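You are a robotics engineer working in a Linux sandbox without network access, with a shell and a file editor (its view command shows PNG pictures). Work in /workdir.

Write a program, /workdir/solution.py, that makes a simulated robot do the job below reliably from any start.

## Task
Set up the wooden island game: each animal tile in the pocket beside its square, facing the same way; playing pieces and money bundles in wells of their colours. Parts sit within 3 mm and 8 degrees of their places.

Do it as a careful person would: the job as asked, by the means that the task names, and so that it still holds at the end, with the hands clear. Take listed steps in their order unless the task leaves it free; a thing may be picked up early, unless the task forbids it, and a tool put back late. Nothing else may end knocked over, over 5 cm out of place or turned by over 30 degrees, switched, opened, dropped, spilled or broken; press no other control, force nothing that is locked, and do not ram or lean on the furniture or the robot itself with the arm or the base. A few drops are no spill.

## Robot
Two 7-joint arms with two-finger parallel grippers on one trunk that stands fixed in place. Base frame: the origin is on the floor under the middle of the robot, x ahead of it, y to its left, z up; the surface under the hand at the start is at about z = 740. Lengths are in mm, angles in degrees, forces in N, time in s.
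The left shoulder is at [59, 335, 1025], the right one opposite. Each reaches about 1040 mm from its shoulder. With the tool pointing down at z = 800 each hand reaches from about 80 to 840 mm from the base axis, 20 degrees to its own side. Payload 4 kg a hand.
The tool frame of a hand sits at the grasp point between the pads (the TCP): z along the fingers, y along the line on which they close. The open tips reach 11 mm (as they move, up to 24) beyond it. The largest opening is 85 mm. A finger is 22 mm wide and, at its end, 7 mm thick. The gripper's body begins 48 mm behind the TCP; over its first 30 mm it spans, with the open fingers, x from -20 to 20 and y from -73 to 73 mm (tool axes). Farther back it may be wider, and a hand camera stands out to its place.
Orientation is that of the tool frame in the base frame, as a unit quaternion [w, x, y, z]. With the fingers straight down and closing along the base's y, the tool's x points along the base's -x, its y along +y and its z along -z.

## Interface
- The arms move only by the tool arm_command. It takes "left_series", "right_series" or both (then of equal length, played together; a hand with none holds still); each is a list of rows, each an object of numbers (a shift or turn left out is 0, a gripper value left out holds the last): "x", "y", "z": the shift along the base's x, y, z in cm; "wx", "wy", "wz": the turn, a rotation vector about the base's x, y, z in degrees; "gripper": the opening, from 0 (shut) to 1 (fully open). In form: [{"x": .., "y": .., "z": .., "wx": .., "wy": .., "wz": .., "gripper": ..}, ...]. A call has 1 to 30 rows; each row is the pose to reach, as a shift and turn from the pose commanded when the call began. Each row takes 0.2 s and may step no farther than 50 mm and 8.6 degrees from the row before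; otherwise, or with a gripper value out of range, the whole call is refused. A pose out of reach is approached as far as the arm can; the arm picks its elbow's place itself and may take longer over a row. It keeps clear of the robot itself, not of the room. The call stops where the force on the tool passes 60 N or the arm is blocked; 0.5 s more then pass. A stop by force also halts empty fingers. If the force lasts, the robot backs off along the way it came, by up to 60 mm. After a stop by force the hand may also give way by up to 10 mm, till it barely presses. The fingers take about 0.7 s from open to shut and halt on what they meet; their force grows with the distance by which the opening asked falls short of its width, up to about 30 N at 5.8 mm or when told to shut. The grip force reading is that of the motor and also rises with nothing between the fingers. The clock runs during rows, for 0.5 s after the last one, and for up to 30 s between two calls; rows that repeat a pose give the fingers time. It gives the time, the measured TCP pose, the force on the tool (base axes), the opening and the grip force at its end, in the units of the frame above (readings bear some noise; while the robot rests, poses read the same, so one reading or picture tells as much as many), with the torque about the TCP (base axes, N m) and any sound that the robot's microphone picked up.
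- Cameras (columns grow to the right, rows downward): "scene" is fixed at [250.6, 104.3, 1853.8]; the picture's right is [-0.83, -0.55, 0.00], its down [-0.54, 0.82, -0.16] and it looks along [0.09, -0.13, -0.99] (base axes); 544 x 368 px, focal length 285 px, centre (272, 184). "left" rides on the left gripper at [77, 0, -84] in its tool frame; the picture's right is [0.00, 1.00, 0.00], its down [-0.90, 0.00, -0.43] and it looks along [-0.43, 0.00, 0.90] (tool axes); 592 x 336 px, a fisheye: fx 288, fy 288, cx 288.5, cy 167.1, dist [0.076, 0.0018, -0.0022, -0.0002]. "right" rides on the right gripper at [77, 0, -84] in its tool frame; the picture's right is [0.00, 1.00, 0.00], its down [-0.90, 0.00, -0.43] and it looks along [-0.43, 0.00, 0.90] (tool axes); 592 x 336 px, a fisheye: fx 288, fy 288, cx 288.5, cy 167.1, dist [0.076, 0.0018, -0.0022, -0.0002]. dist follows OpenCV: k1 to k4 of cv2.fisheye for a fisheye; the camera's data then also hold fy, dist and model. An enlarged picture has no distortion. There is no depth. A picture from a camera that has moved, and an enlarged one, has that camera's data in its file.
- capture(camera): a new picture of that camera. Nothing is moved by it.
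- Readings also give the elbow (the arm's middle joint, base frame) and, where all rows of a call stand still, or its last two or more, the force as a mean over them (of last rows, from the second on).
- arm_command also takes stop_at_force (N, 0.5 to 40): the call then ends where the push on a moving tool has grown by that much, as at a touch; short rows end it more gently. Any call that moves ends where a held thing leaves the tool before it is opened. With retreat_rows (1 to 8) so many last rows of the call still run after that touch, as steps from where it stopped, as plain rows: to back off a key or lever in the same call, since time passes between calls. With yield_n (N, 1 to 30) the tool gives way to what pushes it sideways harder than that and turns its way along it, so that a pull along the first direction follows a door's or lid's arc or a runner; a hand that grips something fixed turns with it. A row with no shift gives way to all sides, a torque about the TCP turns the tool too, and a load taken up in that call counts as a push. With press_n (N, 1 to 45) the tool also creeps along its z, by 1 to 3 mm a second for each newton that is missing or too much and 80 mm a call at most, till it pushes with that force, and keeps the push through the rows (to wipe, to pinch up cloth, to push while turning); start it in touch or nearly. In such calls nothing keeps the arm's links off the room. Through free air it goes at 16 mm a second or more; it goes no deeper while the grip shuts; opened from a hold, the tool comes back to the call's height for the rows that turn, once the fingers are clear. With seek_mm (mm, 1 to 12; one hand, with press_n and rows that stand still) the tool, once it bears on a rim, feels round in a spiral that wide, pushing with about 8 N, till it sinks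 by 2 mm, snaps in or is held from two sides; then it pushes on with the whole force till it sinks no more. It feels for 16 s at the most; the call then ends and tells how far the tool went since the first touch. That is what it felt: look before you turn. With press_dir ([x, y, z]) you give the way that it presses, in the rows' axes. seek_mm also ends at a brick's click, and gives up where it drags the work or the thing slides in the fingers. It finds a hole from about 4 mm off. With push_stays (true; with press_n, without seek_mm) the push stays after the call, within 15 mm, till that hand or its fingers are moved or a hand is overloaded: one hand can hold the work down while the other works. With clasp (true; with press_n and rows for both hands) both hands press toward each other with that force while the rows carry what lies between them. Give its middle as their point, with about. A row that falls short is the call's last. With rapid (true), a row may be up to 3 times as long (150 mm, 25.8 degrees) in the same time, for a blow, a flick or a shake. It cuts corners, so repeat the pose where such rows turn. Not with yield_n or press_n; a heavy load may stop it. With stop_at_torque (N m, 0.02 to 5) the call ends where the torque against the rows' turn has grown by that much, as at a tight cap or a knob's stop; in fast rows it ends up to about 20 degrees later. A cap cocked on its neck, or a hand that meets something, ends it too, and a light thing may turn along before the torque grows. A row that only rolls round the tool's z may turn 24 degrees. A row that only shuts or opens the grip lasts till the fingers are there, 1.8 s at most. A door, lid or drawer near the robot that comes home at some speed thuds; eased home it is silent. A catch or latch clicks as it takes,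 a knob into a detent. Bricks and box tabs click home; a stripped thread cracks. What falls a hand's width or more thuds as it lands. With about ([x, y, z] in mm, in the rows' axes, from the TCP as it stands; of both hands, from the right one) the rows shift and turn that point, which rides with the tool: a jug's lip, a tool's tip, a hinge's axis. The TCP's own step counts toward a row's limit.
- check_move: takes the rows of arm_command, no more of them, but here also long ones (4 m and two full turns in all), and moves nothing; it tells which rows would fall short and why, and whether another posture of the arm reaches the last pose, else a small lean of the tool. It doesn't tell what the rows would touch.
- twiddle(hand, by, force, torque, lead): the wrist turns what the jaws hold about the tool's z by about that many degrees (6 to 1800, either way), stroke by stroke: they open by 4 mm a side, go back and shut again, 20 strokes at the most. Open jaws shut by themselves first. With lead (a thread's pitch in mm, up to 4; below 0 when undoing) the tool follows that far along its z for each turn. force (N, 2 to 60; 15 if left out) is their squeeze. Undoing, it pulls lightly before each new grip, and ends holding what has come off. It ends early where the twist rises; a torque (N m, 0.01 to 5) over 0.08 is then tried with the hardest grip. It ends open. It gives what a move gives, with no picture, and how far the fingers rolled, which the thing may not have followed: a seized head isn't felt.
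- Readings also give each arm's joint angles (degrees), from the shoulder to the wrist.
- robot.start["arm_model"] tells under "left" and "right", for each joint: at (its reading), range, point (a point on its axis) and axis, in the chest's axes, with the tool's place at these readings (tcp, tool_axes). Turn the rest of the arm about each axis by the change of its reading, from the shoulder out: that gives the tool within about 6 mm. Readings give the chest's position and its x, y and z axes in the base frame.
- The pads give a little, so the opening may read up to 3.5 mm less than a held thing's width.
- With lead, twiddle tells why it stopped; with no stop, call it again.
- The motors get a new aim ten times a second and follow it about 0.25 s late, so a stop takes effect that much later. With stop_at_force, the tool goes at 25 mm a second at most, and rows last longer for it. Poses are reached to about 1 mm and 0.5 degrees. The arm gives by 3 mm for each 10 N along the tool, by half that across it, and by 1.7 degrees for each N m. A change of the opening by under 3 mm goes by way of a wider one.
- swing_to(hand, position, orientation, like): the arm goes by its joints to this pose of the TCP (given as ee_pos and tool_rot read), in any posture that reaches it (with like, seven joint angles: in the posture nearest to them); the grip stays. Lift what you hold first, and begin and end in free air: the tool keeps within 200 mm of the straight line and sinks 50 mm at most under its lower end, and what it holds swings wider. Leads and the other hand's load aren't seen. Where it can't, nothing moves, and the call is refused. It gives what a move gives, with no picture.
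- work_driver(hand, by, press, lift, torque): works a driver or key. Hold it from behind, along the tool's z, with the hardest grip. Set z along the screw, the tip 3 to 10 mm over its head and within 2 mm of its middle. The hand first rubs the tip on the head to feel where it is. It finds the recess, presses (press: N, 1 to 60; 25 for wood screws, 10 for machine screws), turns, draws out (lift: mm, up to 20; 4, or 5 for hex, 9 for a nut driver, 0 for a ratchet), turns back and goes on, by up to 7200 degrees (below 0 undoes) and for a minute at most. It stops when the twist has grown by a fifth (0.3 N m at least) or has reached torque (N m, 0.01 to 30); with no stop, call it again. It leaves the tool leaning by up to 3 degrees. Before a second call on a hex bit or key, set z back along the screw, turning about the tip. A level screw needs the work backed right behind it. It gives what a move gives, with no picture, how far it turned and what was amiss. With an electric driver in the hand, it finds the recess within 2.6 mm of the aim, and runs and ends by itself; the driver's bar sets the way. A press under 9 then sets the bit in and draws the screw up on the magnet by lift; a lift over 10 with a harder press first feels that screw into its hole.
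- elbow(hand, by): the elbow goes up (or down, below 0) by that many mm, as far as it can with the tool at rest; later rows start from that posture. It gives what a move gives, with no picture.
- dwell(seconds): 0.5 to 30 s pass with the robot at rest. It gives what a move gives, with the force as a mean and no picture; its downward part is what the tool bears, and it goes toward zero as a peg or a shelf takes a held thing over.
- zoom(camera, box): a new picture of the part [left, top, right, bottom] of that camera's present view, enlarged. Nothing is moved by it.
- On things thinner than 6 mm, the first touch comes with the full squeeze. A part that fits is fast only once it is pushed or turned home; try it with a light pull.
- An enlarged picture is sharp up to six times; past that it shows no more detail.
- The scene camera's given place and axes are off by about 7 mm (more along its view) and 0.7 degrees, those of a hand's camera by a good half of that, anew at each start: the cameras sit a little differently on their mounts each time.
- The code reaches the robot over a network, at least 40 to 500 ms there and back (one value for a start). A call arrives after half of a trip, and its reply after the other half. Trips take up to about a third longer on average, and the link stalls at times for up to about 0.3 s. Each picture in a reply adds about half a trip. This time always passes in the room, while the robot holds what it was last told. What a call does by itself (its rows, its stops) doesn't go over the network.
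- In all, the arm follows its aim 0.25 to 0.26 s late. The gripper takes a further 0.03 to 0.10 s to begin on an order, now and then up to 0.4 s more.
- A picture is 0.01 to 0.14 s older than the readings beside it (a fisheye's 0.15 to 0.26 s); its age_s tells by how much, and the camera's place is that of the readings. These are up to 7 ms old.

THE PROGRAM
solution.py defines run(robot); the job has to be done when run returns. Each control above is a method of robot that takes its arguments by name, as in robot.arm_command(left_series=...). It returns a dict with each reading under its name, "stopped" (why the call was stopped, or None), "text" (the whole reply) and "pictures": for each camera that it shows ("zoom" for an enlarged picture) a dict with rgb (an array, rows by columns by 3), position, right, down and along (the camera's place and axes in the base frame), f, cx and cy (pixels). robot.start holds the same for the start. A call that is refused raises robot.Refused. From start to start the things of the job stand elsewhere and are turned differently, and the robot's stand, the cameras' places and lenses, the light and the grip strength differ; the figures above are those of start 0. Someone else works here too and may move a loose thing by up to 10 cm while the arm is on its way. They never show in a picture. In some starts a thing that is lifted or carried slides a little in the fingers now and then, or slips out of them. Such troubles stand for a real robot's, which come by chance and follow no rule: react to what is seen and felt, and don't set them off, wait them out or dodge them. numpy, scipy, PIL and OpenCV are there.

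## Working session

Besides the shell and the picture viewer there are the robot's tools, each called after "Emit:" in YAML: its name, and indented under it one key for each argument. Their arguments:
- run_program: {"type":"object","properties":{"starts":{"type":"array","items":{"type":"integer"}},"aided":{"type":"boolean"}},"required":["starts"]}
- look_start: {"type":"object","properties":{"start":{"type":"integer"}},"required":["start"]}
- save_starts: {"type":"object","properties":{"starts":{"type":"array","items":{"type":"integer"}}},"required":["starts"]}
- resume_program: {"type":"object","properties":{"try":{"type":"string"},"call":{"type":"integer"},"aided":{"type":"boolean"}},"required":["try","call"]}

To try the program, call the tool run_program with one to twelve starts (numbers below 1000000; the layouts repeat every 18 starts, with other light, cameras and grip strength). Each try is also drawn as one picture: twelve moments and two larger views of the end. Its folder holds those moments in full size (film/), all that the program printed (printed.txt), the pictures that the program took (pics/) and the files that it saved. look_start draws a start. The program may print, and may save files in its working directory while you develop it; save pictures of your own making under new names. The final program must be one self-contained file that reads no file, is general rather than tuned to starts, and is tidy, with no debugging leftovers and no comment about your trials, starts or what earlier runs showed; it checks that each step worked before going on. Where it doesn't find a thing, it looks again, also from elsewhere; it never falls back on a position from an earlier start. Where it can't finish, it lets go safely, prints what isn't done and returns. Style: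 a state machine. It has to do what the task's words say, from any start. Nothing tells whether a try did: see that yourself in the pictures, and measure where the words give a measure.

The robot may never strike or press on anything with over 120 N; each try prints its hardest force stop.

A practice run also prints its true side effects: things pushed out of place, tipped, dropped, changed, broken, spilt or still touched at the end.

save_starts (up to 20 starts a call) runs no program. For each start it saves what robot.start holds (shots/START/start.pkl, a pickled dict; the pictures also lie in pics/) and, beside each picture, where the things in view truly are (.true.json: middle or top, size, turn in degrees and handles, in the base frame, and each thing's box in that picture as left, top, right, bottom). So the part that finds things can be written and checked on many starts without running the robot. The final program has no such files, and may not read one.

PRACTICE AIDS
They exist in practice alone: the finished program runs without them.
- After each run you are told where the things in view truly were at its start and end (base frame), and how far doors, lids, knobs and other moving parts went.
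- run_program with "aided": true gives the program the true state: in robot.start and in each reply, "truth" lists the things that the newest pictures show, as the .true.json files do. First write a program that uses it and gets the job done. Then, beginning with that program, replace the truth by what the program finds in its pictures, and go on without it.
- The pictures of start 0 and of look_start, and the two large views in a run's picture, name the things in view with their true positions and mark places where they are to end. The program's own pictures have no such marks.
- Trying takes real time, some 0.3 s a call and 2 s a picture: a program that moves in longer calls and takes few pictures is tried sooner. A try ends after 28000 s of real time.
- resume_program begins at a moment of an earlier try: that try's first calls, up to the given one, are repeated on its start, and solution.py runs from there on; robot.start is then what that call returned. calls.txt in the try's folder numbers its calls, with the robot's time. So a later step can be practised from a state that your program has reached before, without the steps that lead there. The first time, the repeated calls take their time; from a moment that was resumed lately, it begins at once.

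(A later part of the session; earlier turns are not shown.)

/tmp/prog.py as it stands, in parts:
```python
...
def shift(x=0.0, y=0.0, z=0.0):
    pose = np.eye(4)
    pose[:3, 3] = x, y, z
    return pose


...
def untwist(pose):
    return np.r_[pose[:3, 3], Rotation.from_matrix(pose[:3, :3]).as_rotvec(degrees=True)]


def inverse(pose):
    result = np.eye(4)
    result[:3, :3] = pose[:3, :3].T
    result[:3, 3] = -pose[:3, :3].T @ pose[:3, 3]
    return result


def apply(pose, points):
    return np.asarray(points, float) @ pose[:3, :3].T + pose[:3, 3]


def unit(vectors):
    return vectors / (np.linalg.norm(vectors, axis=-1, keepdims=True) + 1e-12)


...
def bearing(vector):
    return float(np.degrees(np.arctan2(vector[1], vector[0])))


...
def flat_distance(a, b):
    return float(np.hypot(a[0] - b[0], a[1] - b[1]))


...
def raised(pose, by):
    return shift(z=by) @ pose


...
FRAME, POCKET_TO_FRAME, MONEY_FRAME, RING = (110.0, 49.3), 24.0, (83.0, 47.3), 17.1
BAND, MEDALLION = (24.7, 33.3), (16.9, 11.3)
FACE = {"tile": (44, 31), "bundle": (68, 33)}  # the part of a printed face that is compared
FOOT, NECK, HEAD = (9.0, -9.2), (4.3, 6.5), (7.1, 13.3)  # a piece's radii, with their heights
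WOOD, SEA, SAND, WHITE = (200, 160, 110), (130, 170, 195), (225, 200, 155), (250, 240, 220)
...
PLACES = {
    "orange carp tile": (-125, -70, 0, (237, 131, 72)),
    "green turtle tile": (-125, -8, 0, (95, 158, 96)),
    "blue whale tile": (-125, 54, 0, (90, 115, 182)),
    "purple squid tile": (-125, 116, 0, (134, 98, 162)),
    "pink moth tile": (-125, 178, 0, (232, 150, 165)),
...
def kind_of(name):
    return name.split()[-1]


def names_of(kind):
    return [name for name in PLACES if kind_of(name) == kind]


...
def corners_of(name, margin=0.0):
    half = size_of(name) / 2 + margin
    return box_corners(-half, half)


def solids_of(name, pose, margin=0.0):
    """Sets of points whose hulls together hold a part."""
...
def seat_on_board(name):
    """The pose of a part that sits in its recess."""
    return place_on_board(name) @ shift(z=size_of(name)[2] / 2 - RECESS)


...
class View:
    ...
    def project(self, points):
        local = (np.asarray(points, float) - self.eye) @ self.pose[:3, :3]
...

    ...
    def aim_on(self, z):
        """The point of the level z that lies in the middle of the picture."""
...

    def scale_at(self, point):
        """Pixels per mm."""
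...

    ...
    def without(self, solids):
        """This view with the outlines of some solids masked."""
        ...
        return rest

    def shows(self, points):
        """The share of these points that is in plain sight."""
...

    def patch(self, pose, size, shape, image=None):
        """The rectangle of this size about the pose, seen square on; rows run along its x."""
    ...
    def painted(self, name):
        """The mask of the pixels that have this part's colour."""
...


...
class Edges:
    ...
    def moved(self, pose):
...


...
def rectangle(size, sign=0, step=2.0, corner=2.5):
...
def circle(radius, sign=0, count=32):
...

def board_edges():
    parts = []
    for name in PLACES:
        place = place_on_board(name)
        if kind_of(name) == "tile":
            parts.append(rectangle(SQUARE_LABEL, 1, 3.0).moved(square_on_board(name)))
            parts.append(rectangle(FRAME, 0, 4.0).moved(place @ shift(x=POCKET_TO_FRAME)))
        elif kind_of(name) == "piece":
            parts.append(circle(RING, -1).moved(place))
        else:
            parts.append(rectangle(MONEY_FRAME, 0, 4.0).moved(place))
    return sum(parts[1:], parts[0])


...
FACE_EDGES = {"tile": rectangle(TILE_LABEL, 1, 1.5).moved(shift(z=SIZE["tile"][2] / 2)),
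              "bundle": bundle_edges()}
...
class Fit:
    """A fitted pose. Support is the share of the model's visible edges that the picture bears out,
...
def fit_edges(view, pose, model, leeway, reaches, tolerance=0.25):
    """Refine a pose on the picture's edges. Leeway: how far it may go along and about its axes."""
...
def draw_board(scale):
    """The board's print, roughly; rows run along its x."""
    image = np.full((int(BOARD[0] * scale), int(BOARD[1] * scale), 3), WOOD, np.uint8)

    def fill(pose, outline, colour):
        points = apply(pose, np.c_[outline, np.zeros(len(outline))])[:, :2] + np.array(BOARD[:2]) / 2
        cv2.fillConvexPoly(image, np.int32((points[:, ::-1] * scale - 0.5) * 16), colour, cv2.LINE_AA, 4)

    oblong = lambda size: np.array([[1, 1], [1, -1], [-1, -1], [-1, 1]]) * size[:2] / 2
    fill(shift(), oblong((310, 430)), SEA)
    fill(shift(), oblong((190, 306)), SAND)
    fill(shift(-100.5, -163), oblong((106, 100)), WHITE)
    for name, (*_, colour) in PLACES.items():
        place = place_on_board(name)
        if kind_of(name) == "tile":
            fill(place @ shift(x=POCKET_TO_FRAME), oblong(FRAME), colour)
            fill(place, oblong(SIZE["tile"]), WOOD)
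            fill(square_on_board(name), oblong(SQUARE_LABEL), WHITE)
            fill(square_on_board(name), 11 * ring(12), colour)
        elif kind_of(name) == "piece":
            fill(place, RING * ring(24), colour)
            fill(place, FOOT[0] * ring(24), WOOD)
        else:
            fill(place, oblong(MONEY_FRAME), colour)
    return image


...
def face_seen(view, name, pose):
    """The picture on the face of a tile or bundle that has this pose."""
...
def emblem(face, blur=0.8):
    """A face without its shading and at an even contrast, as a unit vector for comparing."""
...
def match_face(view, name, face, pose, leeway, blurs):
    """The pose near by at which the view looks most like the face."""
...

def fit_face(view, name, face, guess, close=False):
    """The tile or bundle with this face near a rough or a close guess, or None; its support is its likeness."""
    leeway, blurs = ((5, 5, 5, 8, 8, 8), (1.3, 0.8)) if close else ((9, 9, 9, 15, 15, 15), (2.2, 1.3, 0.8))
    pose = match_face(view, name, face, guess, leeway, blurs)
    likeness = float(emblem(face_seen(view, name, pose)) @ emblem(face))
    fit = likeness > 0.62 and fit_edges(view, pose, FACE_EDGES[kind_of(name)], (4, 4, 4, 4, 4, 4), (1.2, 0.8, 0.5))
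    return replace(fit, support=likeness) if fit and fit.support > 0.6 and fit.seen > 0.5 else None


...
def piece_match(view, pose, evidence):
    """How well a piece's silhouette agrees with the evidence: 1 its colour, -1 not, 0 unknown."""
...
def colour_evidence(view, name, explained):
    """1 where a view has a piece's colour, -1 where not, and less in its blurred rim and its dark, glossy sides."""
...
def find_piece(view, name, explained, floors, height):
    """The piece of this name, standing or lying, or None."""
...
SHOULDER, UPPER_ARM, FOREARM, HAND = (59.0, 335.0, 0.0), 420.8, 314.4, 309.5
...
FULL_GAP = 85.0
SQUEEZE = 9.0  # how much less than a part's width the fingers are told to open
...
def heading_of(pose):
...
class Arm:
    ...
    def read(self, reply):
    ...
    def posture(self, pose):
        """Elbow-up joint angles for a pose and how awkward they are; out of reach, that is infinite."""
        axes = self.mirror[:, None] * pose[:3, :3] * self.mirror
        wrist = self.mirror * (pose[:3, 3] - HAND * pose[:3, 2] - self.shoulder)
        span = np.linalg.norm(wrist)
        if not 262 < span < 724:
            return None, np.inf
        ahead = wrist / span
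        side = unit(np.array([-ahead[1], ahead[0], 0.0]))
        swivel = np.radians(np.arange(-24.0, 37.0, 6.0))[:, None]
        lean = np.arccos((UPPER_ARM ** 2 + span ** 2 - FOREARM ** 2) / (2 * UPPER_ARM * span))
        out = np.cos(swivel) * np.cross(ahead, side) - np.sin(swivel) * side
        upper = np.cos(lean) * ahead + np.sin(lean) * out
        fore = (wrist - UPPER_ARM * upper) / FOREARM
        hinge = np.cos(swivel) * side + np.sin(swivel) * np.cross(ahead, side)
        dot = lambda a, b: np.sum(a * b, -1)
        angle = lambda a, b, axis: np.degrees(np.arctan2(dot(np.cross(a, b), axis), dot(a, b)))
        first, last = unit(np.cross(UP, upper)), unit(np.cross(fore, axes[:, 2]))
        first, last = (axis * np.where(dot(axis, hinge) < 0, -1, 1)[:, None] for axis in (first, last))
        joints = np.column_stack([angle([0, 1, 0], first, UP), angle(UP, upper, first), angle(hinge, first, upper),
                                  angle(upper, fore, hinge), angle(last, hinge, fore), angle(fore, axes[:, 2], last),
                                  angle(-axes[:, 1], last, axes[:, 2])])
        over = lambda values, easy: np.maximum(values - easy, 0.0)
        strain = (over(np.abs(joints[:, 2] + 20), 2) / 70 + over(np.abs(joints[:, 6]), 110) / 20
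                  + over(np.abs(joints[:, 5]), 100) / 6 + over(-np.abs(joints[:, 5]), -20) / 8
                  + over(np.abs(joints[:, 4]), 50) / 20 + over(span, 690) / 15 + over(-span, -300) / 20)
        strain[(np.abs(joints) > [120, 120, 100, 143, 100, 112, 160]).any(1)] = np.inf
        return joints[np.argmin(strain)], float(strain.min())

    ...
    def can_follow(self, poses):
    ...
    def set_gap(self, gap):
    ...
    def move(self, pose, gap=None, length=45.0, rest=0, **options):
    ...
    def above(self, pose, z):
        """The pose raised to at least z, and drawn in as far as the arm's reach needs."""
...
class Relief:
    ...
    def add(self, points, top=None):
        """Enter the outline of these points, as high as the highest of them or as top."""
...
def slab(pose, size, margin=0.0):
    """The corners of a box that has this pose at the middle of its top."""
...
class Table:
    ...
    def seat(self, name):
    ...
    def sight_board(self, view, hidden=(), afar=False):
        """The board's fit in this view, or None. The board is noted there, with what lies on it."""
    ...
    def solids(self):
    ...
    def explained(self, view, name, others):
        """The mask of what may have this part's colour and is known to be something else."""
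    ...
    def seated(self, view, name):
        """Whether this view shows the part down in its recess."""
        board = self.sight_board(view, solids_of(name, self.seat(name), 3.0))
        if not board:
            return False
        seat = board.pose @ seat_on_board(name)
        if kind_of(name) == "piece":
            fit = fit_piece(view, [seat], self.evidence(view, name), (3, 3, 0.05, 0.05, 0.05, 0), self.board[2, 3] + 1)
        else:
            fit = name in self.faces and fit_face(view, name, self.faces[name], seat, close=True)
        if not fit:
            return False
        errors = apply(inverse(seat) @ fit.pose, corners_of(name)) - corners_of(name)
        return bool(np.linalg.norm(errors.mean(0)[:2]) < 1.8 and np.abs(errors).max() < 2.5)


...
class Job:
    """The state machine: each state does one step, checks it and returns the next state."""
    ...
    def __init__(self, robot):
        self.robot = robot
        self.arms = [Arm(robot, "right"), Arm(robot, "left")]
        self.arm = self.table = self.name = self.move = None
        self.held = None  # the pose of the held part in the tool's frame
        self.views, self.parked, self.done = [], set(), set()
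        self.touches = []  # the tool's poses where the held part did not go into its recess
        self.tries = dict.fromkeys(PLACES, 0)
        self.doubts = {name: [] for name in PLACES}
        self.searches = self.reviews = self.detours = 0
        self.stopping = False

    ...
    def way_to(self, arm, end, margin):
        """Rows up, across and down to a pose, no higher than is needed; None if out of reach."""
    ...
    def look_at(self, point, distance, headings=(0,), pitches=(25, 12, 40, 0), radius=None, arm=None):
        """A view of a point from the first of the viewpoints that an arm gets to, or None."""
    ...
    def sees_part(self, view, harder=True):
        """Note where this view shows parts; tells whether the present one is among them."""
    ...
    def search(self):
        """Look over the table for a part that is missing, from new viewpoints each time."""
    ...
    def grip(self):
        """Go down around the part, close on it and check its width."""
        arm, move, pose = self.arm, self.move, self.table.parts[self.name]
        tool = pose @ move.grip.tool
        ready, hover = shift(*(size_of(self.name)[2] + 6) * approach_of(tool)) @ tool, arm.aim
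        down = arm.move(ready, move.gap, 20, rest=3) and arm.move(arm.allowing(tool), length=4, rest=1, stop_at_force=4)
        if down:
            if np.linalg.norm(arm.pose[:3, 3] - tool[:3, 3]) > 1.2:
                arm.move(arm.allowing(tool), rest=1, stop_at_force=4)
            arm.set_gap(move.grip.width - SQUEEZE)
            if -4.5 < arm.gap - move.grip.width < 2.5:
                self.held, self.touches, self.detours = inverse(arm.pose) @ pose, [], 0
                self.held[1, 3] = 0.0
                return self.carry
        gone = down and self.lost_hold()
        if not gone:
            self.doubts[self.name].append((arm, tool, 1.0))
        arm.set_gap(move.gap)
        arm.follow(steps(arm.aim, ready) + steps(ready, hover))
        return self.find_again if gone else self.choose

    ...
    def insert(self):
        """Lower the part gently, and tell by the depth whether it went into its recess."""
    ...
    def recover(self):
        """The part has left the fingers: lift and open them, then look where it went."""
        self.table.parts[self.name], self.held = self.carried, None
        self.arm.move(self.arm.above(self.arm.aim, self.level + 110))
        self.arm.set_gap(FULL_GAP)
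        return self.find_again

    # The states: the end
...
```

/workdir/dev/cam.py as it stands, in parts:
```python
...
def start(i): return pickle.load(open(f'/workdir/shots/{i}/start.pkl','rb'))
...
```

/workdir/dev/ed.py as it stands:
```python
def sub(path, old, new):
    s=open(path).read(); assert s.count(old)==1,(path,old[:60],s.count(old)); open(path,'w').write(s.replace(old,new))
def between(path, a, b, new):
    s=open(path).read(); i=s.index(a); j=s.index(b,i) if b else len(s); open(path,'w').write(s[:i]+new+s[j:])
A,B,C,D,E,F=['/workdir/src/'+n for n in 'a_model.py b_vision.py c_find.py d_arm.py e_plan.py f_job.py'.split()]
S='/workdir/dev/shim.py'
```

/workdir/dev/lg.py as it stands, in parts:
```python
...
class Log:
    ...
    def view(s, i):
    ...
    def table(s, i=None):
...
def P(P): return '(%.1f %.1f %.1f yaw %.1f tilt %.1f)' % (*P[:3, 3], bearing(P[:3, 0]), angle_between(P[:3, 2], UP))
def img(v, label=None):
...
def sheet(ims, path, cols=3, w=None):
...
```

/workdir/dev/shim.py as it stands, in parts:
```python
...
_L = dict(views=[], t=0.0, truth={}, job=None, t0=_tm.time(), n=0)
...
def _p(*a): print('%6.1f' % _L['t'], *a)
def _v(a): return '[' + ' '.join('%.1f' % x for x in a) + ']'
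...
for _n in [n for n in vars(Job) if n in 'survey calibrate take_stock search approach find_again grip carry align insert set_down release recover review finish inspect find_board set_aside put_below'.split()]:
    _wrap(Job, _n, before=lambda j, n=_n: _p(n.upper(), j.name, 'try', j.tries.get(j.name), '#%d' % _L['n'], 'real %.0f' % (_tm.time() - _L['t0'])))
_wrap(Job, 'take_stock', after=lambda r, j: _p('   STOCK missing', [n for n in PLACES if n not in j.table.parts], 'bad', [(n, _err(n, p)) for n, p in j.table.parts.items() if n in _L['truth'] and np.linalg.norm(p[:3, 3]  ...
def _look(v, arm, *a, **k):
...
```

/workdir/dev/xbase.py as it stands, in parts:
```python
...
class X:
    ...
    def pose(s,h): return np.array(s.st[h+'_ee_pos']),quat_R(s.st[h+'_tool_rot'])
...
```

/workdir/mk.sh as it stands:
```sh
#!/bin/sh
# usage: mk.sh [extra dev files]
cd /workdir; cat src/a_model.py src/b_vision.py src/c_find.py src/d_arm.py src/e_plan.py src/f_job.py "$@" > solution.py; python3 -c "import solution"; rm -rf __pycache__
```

View /workdir/pics/s1.png

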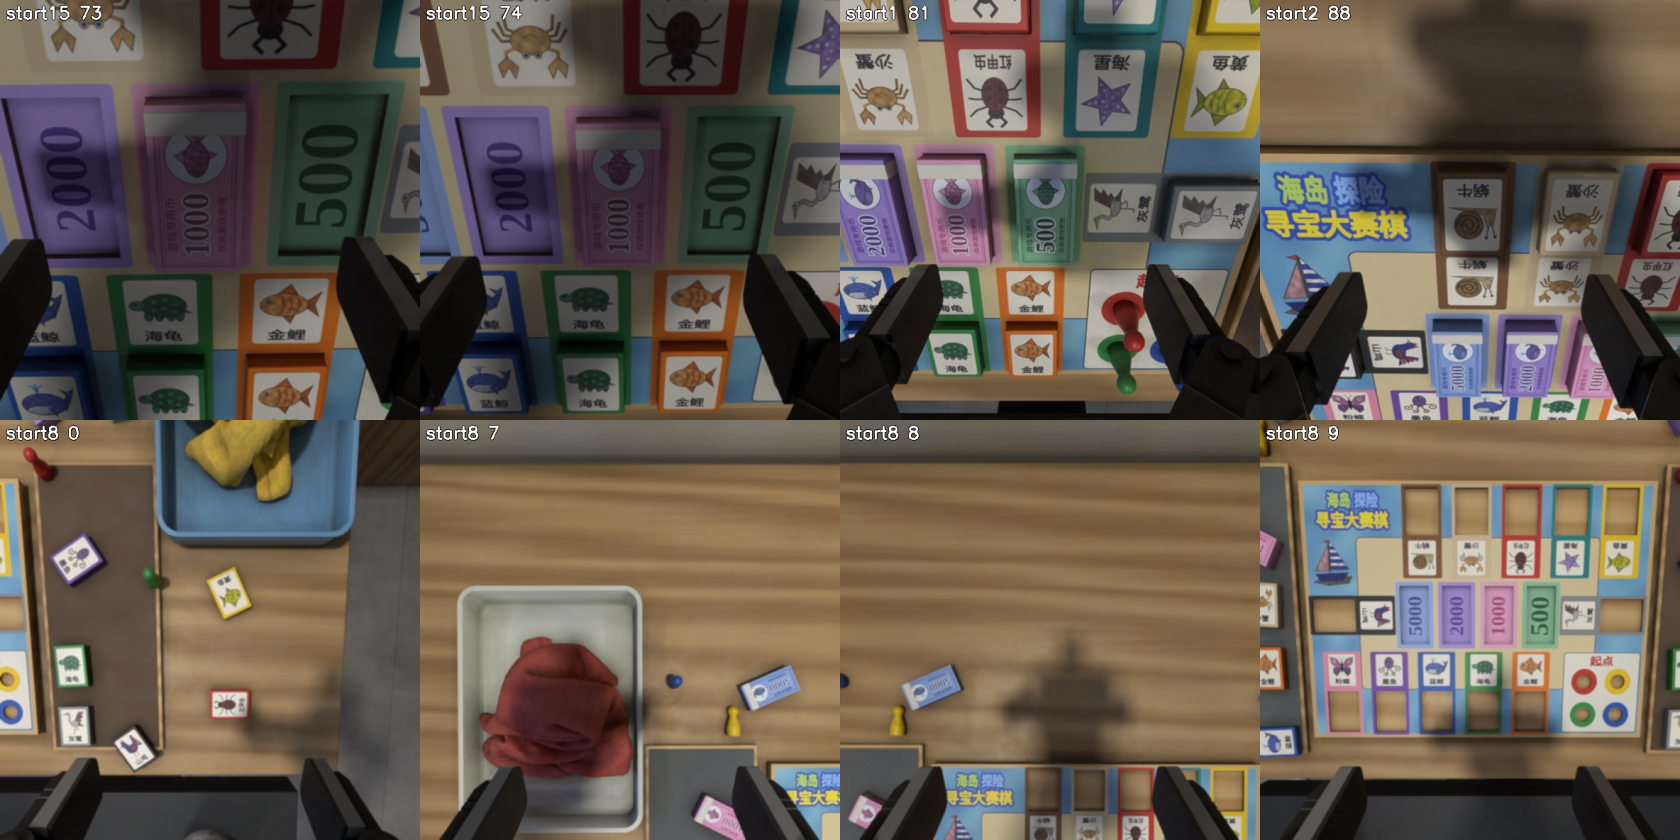

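```bash
cd /workdir && cat > dev/t2.py <<'E'
import sys; sys.path.insert(0,'/workdir/dev')
from lg import *
ofe=prog.fit_edges; omf=prog.match_face
for run,i,name in [(15,73,'pink'),(1,81,'green'),(2,88,'blue'),(2,83,'green'),(4,92,'green'),(8,91,'blue'),(14,90,'pink'),(15,92,'purple'),(17,82,'pink')]:
    name+=' money bundle'
    L=Log('runs/012_start%d'%run); T=L.table(i); v=L.view(i); seat=T.seat(name)
    T.sight_board(v,solids_of(name,seat,3.)); seat=T.seat(name)
    p=match_face(v,name,T.faces[name],seat,(5,5,5,8,8,8),(1.3,.8)); lk=float(emblem(face_seen(v,name,p))@emblem(T.faces[name]))
    f=fit_edges(v,p,FACE_EDGES['bundle'],(4,)*6,(1.2,.8,.5))
    print(run,i,name,untwist(inverse(seat)@p),'%.2f'%lk,untwist(inverse(seat)@f.pose),'%.2f %.2f'%(f.support,f.seen),T.seated(v,name))
L=Log('runs/012_start8'); T=L.table(); T.parts={}; v=L.view(7); name='blue playing piece'
ofp=prog.fit_piece
def fe(*a,**k):
    f=ofe(*a,**k); ev=colour_evidence(v,name,ex); print('   fit',P(f.pose),'%.2f %.2f'%(f.support,f.seen),piece_match(v,f.pose,ev)/max(1,piece_match(v,f.pose,np.abs(ev)))); return f
prog.fit_edges=fe
ex=T.explained(v,name,{})
print(v.painted(name).sum(), (v.painted(name)&~ex).sum(), v.scale_at(v.aim_on(757)), [P(b) for b in T.bins])
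print(prog.find_piece(v,name,ex,T.floors,757))
c=v.project(np.array([684,469,760.])).astype(int)
im=img(v); o=im.copy(); o[v.painted(name)]=(0,0,255)
sheet([cv2.resize(x[c[1]-30:c[1]+30,c[0]-30:c[0]+30],None,fx=7,fy=7,interpolation=0) for x in (im,o)],'pics/s1.png',2)
E
python3 dev/t2.py
```

```text
15 73 pink money bundle [ 0.56 -0.03 -0.11 -0.07  0.37 -0.39] 0.94 [-0.51  0.23 -1.18  1.39  2.17 -0.35] 0.86 1.00 False
1 81 green money bundle [ 0.93 -0.4   0.6  -0.16 -0.22  0.15] 0.97 [-0.52 -0.28 -1.94  0.69  1.1   0.21] 0.87 1.00 False
2 88 blue money bundle [-0.12 -0.38 -0.16 -0.01 -0.11  0.04] 0.97 [-3.6  -0.22 -2.91  0.04  0.34  0.24] 0.85 1.00 False
2 83 green money bundle [ 0.79  0.2   0.72 -0.23 -0.45 -0.24] 0.97 [-1.18  0.26 -2.07  0.55  2.37 -0.37] 0.85 1.00 False
4 92 green money bundle [ 1.2  -0.22  0.64  0.36 -0.23  0.1 ] 0.97 [-0.26 -0.3  -2.13  0.51  0.84  0.03] 0.93 1.00 False
8 91 blue money bundle [-1.85  0.31 -1.4   0.18  0.08 -0.06] 0.94 [-3.43  0.52 -2.7   0.32  0.32 -0.21] 0.86 1.00 False
14 90 pink money bundle [ 0.31  0.5   0.07 -0.29  0.13 -0.21] 0.96 [-0.61  0.56 -1.96  0.42  0.69 -0.2 ] 0.90 1.00 False
15 92 purple money bundle [-0.42  0.09 -0.18 -0.96  0.5  -0.45] 0.93 [-1.21  0.42 -1.04  1.21  2.19 -0.84] 0.85 1.00 False
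17 82 pink money bundle [ 0.31  0.33 -0.85  0.39  0.13  0.08] 0.96 [-0.45  0.26 -2.29  1.11  0.75  0.16] 0.92 1.00 False
2033 359 1.0578452258041908 ['(645.0 -390.1 788.0 yaw 0.0 tilt 0.0)', '(645.0 625.9 788.0 yaw 0.0 tilt 0.0)']
   fit (684.6 468.6 760.5 yaw -0.0 tilt 0.0) 0.69 1.00 0.39871383366300006
   fit (684.5 468.6 760.5 yaw -0.0 tilt 0.0) 0.70 1.00 0.39871383366300006
   fit (684.5 468.6 760.5 yaw -0.0 tilt 0.0) 0.69 1.00 0.39871383366300006
   fit (684.5 468.6 760.5 yaw -0.0 tilt 0.0) 0.69 1.00 0.39871383366300006
   fit (684.7 457.7 748.6 yaw 91.6 tilt 90.2) 0.32 1.00 -0.37319883356014477
None
```

View /workdir/pics/s1.png

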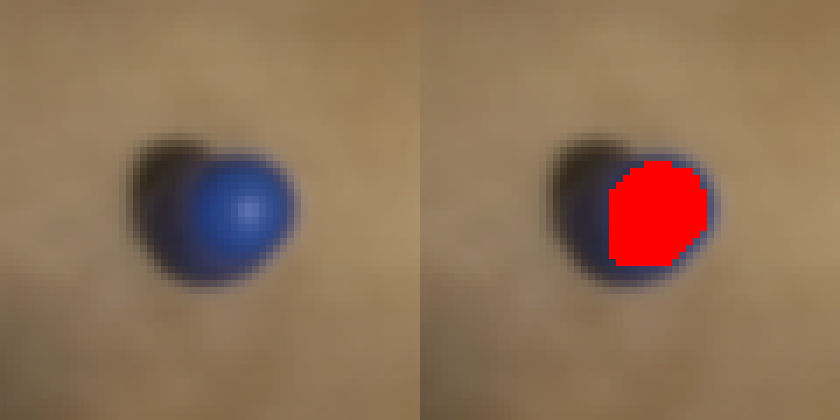

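```bash
cd /workdir && grep -h "MISS" runs/012_start*/printed.txt | cut -c1-100; python3 - <<'E'
import glob,re,numpy as np,collections
d=collections.defaultdict(list)
for f in glob.glob('/workdir/runs/012_start*/printed.txt'):
    for l in open(f):
        m=re.search(r' IN \w+ \w+ (\w+) \[(.*)\]',l)
        if m: d[m[1]].append([float(x) for x in m[2].split()])
for k,v in d.items():
    v=np.array(v); print(k,len(v),v.mean(0).round(2),v.std(0).round(2),v.min(0),v.max(0))
E
```

```text
 212.3    MISS green turtle tile [-0.6 -0.2 2.7 -0.0 -0.1 0.1]
 218.9    MISS green turtle tile [0.5 0.9 3.1 0.0 0.0 0.2]
 225.6    MISS green turtle tile [0.9 -0.5 3.5 0.0 -0.0 0.2]
 637.1    MISS pink moth tile [0.3 0.3 2.8 0.1 -0.1 0.1]
 402.8    MISS black hen tile [0.1 0.5 3.5 -0.1 -0.2 -0.2]
 527.7    MISS beige crab tile [-0.7 0.6 3.0 0.2 0.0 0.2]
 885.3    MISS purple money bundle [-0.3 0.3 2.3 0.1 0.0 0.2]
 262.4    MISS green turtle tile [-0.1 0.6 3.0 0.2 0.1 -0.2]
 268.8    MISS green turtle tile [0.3 -0.6 2.6 -0.2 -0.1 -0.2]
 492.2    MISS teal starfish tile [0.6 0.2 2.5 0.2 0.0 -0.1]
 193.3    MISS grey heron tile [-0.9 0.3 3.4 -0.3 0.2 -0.1]
 629.4    MISS red beetle tile [-0.4 0.0 2.7 0.1 -0.1 -0.1]
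 925.7    MISS purple money bundle [0.5 0.7 3.1 0.0 -0.3 0.0]
 263.8    MISS green turtle tile [0.0 0.6 3.1 0.0 -0.2 0.2]
 404.3    MISS teal starfish tile [0.4 0.1 2.4 0.1 0.1 -0.1]
 596.5    MISS pink moth tile [0.2 -0.1 3.0 -0.2 -0.2 0.2]
 825.2    MISS pink money bundle [0.4 0.5 3.0 -0.2 0.0 0.4]
 181.9    MISS grey heron tile [0.4 0.3 2.0 -0.2 -0.2 -0.0]
 328.5    MISS red beetle tile [-0.2 0.5 3.8 0.0 -0.1 -0.2]
 775.4    MISS blue playing piece [-0.1 0.4 2.7 -0.1 0.1 -0.0]
 781.6    MISS blue playing piece [0.4 -0.2 3.0 -0.2 0.2 -0.0]
 788.1    MISS blue playing piece [-0.3 -0.7 3.5 -0.2 0.1 -0.0]
tile 144 [-0.02 -0.04  0.31 -0.03  0.01  0.02] [0.32 0.33 0.28 0.14 0.13 0.15] [-0.9 -1.  -0.4 -0.4 -0.3 -0.3] [0.6 0.8 1.4 0.4 0.3 0.3]
piece 48 [ 0.07  0.01  0.01 -0.02  0.01 -0.  ] [0.41 0.41 1.07 0.08 0.08 0.02] [-1.  -0.9 -5.6 -0.2 -0.3 -0.1] [0.9 1.1 1.4 0.1 0.2 0. ]
bundle 48 [ 0.12 -0.01  0.2   0.   -0.07  0.03] [0.33 0.28 0.6  0.13 0.13 0.14] [-0.7 -0.5 -0.9 -0.2 -0.3 -0.3] [0.9 0.6 1.6 0.3 0.2 0.3]
```

```bash
cd /workdir && cat > dev/t2.py <<'E'
import sys; sys.path.insert(0,'/workdir/dev')
from lg import *
acc=[]
for run in (1,2,4,5,8,9,11,12):
    L=Log('runs/012_start%d'%run)
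    for i,r in enumerate(L.recs):
        if r['board'] is None or kind_of(r['name'])=='bundle': continue
        if any(kind_of(n)=='piece' for n in r['done']): continue
        T=L.table(i); v=L.view(i)
        c=T.board@shift(-100,-163)
        if v.scale_at(c[:3,3])<1.5 or v.shows(slab(c,(125,120,0)))<.7: continue
        hid=solids_of(r['name'],v.tool@r['held'],3) if r['held'] is not None else []
        f=T.sight_board(v,hid)
        if not f or f.firmness<.9: continue
        w=v.without(T.solids()+hid); c=f.pose@shift(-100,-160)
        p=v.patch(c,(140,140),(700,700)); m=v.patch(c,(140,140),(700,700),w.clear)>.99
        p=p-np.median(p[200:500,200:500][m[200:500,200:500]],0); p[~m]=np.nan; acc.append(p)
print(len(acc))
a=np.nan_to_num(np.nanmedian(acc,0))
im=np.uint8(np.clip(np.exp(a)*235,0,255))[...,::-1]
cv2.imwrite('pics/s1.png',im)
g=np.exp(a).mean(2)
for nm,prof,o in (('x',np.median(g[:,320:380],1),-170),('y',np.median(g[320:380],0),-230)):
    d=np.gradient(prof)
    for k in range(2,698):
        if abs(d[k])>0.015 and abs(d[k])>=np.abs(d[k-2:k+3]).max(): print(nm,round(o+(k+.5)/5,1),round(d[k],3))
E
python3 dev/t2.py 2>&1 | grep -v Warn
```

```text
6
x -160.1 0.128
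x -154.7 -0.03
x -153.3 -0.104
x -152.3 0.229
x -137.7 -0.032
x -103.3 0.036
x -89.3 -0.063
x -87.5 -0.035
x -86.5 0.021
x -64.1 -0.183
x -62.5 0.04
x -61.7 -0.039
x -60.5 0.143
x -59.9 -0.126
x -58.7 0.111
x -57.1 -0.167
x -55.5 0.179
x -53.3 -0.192
x -51.7 0.16
x -47.7 -0.269
x -46.9 0.156
y -228.9 -0.022
y -221.7 0.027
y -220.1 0.142
y -213.5 -0.076
y -212.3 0.154
y -193.3 -0.036
y -176.9 0.04
y -163.9 0.044
y -160.9 0.019
y -152.9 -0.024
y -149.1 -0.092
y -132.5 0.116
y -113.9 -0.216
y -112.9 0.151
y -94.7 -0.05
y -92.3 -0.052
y -91.1 -0.049
y -90.5 -0.04
```

View /workdir/pics/s1.png

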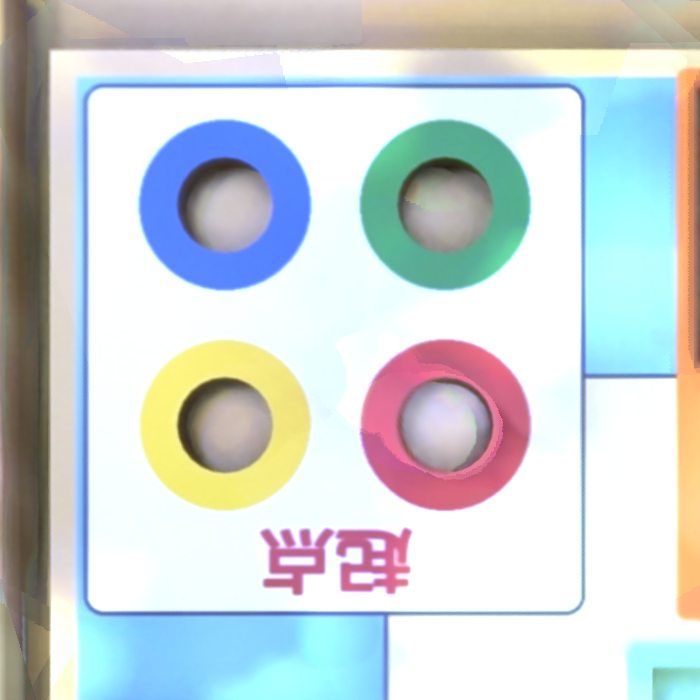

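```bash
cd /workdir && cat > dev/e8.py <<'E'
import sys,re,glob; sys.path.insert(0,'/workdir/dev')
from lg import *
import multiprocessing as mp
cv2.setNumThreads(1)
def one(d):
    L=Log(d); txt=open(d+'/printed.txt').read().split('\n'); held=[]; seat=[]
    for k,l in enumerate(txt):
        m=re.search(r' IN (\w+ money bundle) \[(.*)\]',l)
        if not m: continue
        name=m[1]; IN=np.array(m[2].split(),float)
        i=int(next(re.search(r'view (\d+)',x)[1] for x in txt[k::-1] if ' view ' in x))
        v=L.view(i); T=L.table(i); g=v.tool@L.recs[i]['held']
        p=match_face(v,name,T.faces[name],g,(5,5,5,8,8,8),(1.3,.8)); f=fit_edges(v,p,FACE_EDGES['bundle'],(4,)*6,(1.2,.8,.5))
        held.append(np.r_[IN[:3],IN[:3]+(p-f.pose)[:3,3],IN[:3]+(g-f.pose)[:3,3]])
    for i,r in enumerate(L.recs):
        for name in names_of('bundle'):
            if name in r['done'] and r['held'] is None:
                v=L.view(i); T=L.table(i)
                if v.shows(apply(T.seat(name),corners_of(name)))<.99: continue
                b=T.sight_board(v)
                if not b: continue
                s=b.pose@seat_on_board(name)
                p=match_face(v,name,T.faces[name],s,(5,5,5,8,8,8),(1.3,.8)); f=fit_edges(v,p,FACE_EDGES['bundle'],(4,)*6,(1.2,.8,.5))
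                mx=lambda q:np.abs(apply(inverse(s)@q,corners_of(name))-corners_of(name)).max()
                seat.append(np.r_[(p-s)[:3,3],mx(p),(f.pose-s)[:3,3],mx(f.pose)])
    return held,seat
if __name__=='__main__':
    with mp.Pool(2) as p: res=p.map(one,sorted(glob.glob('runs/012_start*')),1)
    for k in (0,1):
        a=np.array(sum((r[k] for r in res),[])); print(len(a)); print(a.mean(0)); print(a.std(0)); print(a.min(0)); print(a.max(0))
E
OMP_NUM_THREADS=1 python3 dev/e8.py
```

```text
48
[ 0.12 -0.01  0.2   0.11  0.1   0.29  0.    0.01  0.21]
[0.33 0.28 0.6  0.51 0.54 0.85 0.6  0.65 0.62]
[-0.7  -0.5  -0.9  -0.75 -0.9  -0.92 -1.11 -1.65 -0.72]
[0.9  0.6  1.6  1.61 1.25 2.71 1.45 1.44 1.9 ]
110
[ 0.02  0.    0.03  0.92 -0.48  0.04 -1.18  1.68]
[0.51 0.32 0.58 0.48 0.88 0.39 0.55 0.78]
[-1.82 -0.88 -2.03  0.35 -4.01 -1.08 -2.79  0.42]
[1.18 0.65 1.36 3.22 0.74 1.   0.14 4.13]
```

```bash
cd /workdir && PYTHONPATH=dev python3 - <<'E'
from ed import *
sub(A,'''BAND, MEDALLION = (24.7, 33.3), (16.9, 11.3)
''','''PANEL, PANEL_AT = (104.6, 98.4), (-100.0, -163.1)  # the white field around the pieces' wells
BAND, MEDALLION = (24.7, 33.3), (16.9, 11.3)
''')
sub(B,'''def board_edges():
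    parts = []
''','''def board_edges():
    parts = [rectangle(PANEL, 1, 4.0, 5.0).moved(shift(*PANEL_AT))]
''')
sub(B,"parts.append(circle(RING, -1).moved(place))","parts.append(circle(RING, -1, 48).moved(place))")
sub(B,"fill(shift(-100.5, -163), oblong((106, 100)), WHITE)","fill(shift(*PANEL_AT), oblong(PANEL), WHITE)")
sub(C,'''def fit_face(view, name, face, guess, close=False):
''','''def fit_face(view, name, face, guess, close=False, by_edges=True):
''')
sub(C,'''    fit = likeness > 0.62 and fit_edges(''','''    if not by_edges:
        return Fit(pose, likeness) if likeness > 0.7 else None
    fit = likeness > 0.62 and fit_edges(''')
sub(E,'''            fit = name in self.faces and fit_face(view, name, self.faces[name], seat, close=True)
''','''            plain_edges = kind_of(name) == "tile"  # a bundle's outline blends with the frame of its well
            fit = name in self.faces and fit_face(view, name, self.faces[name], seat, True, plain_edges)
''')
sub(D,'''        span = np.linalg.norm(wrist)
        if not 262 < span < 724:
''','''        span, from_other_shoulder = np.linalg.norm(wrist), flat_distance(wrist, (0, 2 * SHOULDER[1]))
        if not 262 < span < 724 or from_other_shoulder < 136:
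''')
sub(D,'''over(span, 690) / 15 + over(-span, -300) / 20)''','''over(span, 690) / 15 + over(-span, -300) / 20
                  + over(-from_other_shoulder, -170) / 20)''')
sub(F,'''        self.held = None  # the pose of the held part in the tool's frame
''','''        self.held = None  # the pose of the held part in the tool's frame
        self.origin = None  # where the held part was picked up
''')
sub(F,'''                self.held[1, 3] = 0.0
''','''                self.held[1, 3], self.origin = 0.0, pose[:3, 3]
''')
sub(F,'''        """The part has left the fingers: lift and open them, then look where it went."""
        self.table.parts[self.name], self.held = self.carried, None
        self.arm.move(self.arm.above(self.arm.aim, self.level + 110))
        self.arm.set_gap(FULL_GAP)
        return self.find_again
''','''        """The part has left the fingers: lift and open them, then look back along the way it came."""
        pose = self.table.parts[self.name] = self.carried
        self.held, way = None, (self.origin - pose[:3, 3])[:2]
        self.arm.move(self.arm.above(self.arm.aim, self.level + 110))
        self.arm.set_gap(FULL_GAP)
        for back in np.arange(50, np.linalg.norm(way) + 130, 150):
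            point = np.r_[pose[:2, 3] + min(back, np.linalg.norm(way)) * unit(way), self.level + 20]
            view = self.look_at(point, 250, (heading_of(self.arm.aim), 0, 40, -40), (12, 25, 0, 40), 160)
            if view and self.sees_part(view):
                return self.choose
        return self.find_again
''')
E
cat > dev/e9.py <<'E'
import sys,re,glob; sys.path.insert(0,'/workdir/dev')
from lg import *
import multiprocessing as mp
cv2.setNumThreads(1)
def one(d):
    L=Log(d); out=[]
    for i,r in enumerate(L.recs):
        if r['board'] is None or kind_of(r['name'])!='piece' or r['held'] is None: continue
        v=L.view(i); T=L.table(i); name=r['name']; c=v.tool@r['held']
        if flat_distance(c[:3,3],T.seat(name)[:3,3])>10 or c[2,3]>800: continue
        b=T.sight_board(v,solids_of(name,c,2.))
        nb=L.recs[i+1]['board']
        out.append((d[9:],i,name[:5],b and (round(b.firmness,2),len(b.matches[0]),(b.pose@seat_on_board(name)-nb@seat_on_board(name))[:3,3].round(1),round(bearing(b.pose[:3,0]),2))))
    return out
if __name__=='__main__':
    with mp.Pool(2) as p: res=sum(p.map(one,sorted(glob.glob('runs/012_start*')),1),[])
    for r in res:
        if not r[3] or r[3][0]<.9 or np.abs(r[3][2]).max()>.25 or r[3][1]<70 or abs(r[3][3])>.5: print(r)
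    print(len(res))
E
OMP_NUM_THREADS=1 python3 dev/e9.py
```

```text
('start11', 74, 'yello', (np.float64(0.91), 180, array([-0. ,  0. , -0.3]), -0.28))
('start14', 53, 'green', (np.float64(0.85), 118, array([-0. , -0. ,  0.1]), 0.02))
('start14', 59, 'blue ', (np.float64(0.98), 47, array([-0.5,  0.4, -0.2]), 0.03))
('start14', 61, 'blue ', (np.float64(0.98), 45, array([-0.1, -0.1, -0.2]), 0.06))
('start14', 63, 'blue ', (np.float64(0.98), 46, array([-0.1,  0.1, -0.2]), 0.02))
('start14', 70, 'yello', (np.float64(0.92), 192, array([-0. ,  0. , -0.4]), -0.02))
('start15', 63, 'green', (np.float64(0.85), 180, array([ 0.,  0., -0.]), -0.0))
('start15', 66, 'red p', (np.float64(0.87), 183, array([0. , 0. , 0.1]), -0.02))
('start17', 54, 'green', (np.float64(0.89), 187, array([-0. , -0. , -0.3]), 0.3))
('start17', 57, 'red p', (np.float64(0.9), 177, array([-0. , -0. , -0.3]), 0.17))
('start2', 62, 'green', (np.float64(0.99), 195, array([-0. ,  0. , -0.4]), 0.13))
('start5', 59, 'green', (np.float64(0.96), 217, array([ 0. ,  0. , -0.3]), -0.19))
('start9', 53, 'red p', (np.float64(0.88), 193, array([ 0. ,  0. , -0.2]), -0.11))
54
```

```bash
cd /workdir && cat > dev/drops.py <<'E'
# ======== development stress test: let parts fall on the way
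_CAP = 2800
_seen, _rnd = set(), []
_carry0 = Job.carry
def _carry(self):
    if not _rnd: _rnd.append(np.random.default_rng(int(self.robot.start['pictures']['left']['rgb'].sum()) + 1))
    arm, first = self.arm, self.name not in _seen
    _seen.add(self.name)
    if first and _rnd[0].random() < dict(tile=0.17, piece=0.6, bundle=0.4)[kind_of(self.name)]:
        way = self.way_to(arm, raised(self.move.goal @ inverse(self.held), 20), 14)
        top = way and [i for i, p in enumerate(way) if p[2, 3] > max(q[2, 3] for q in way) - 1]
        if way and len(top) > 3 and arm.can_follow(way):
            k = int(_rnd[0].choice(top[1:-1])); n = min(k + 5, top[-1] + 1)
            if n <= 30:
                rows = arm.rows(way[:n])
                for r in rows[arm.side + '_series'][k:]: r['gripper'] = min(1.0, (self.move.grip.width + 14) / 85)
                _p('DROP', self.name, _v((way[k] @ self.held)[:3, 3]))
                arm.read(self.robot.arm_command(**rows)); arm.aim = arm.pose if arm.stopped else way[n - 1]
                arm.move(raised(arm.aim, 30)); arm.set_gap(self.move.grip.width - SQUEEZE)
                return self.recover
    return _carry0(self)
_carry.__name__ = 'carry'
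Job.carry = _carry
E
python3 - <<'E'
s=open('/workdir/dev/shim.py').read()
s=s.replace("""'real %.0f' % (_tm.time() - _L['t0']))
""","""'real %.0f' % (_tm.time() - _L['t0']))
""")
s+="""    for _ in range(12): print('.' * 200)
    _p('END done', len(j.done), [n for n in PLACES if n not in j.done])
"""
open('/workdir/dev/shim.py','w').write(s)
E
./mk.sh dev/shim.py dev/drops.py && rm -rf src_012pre && cp -r src src_013
```

```text
(no output)
```

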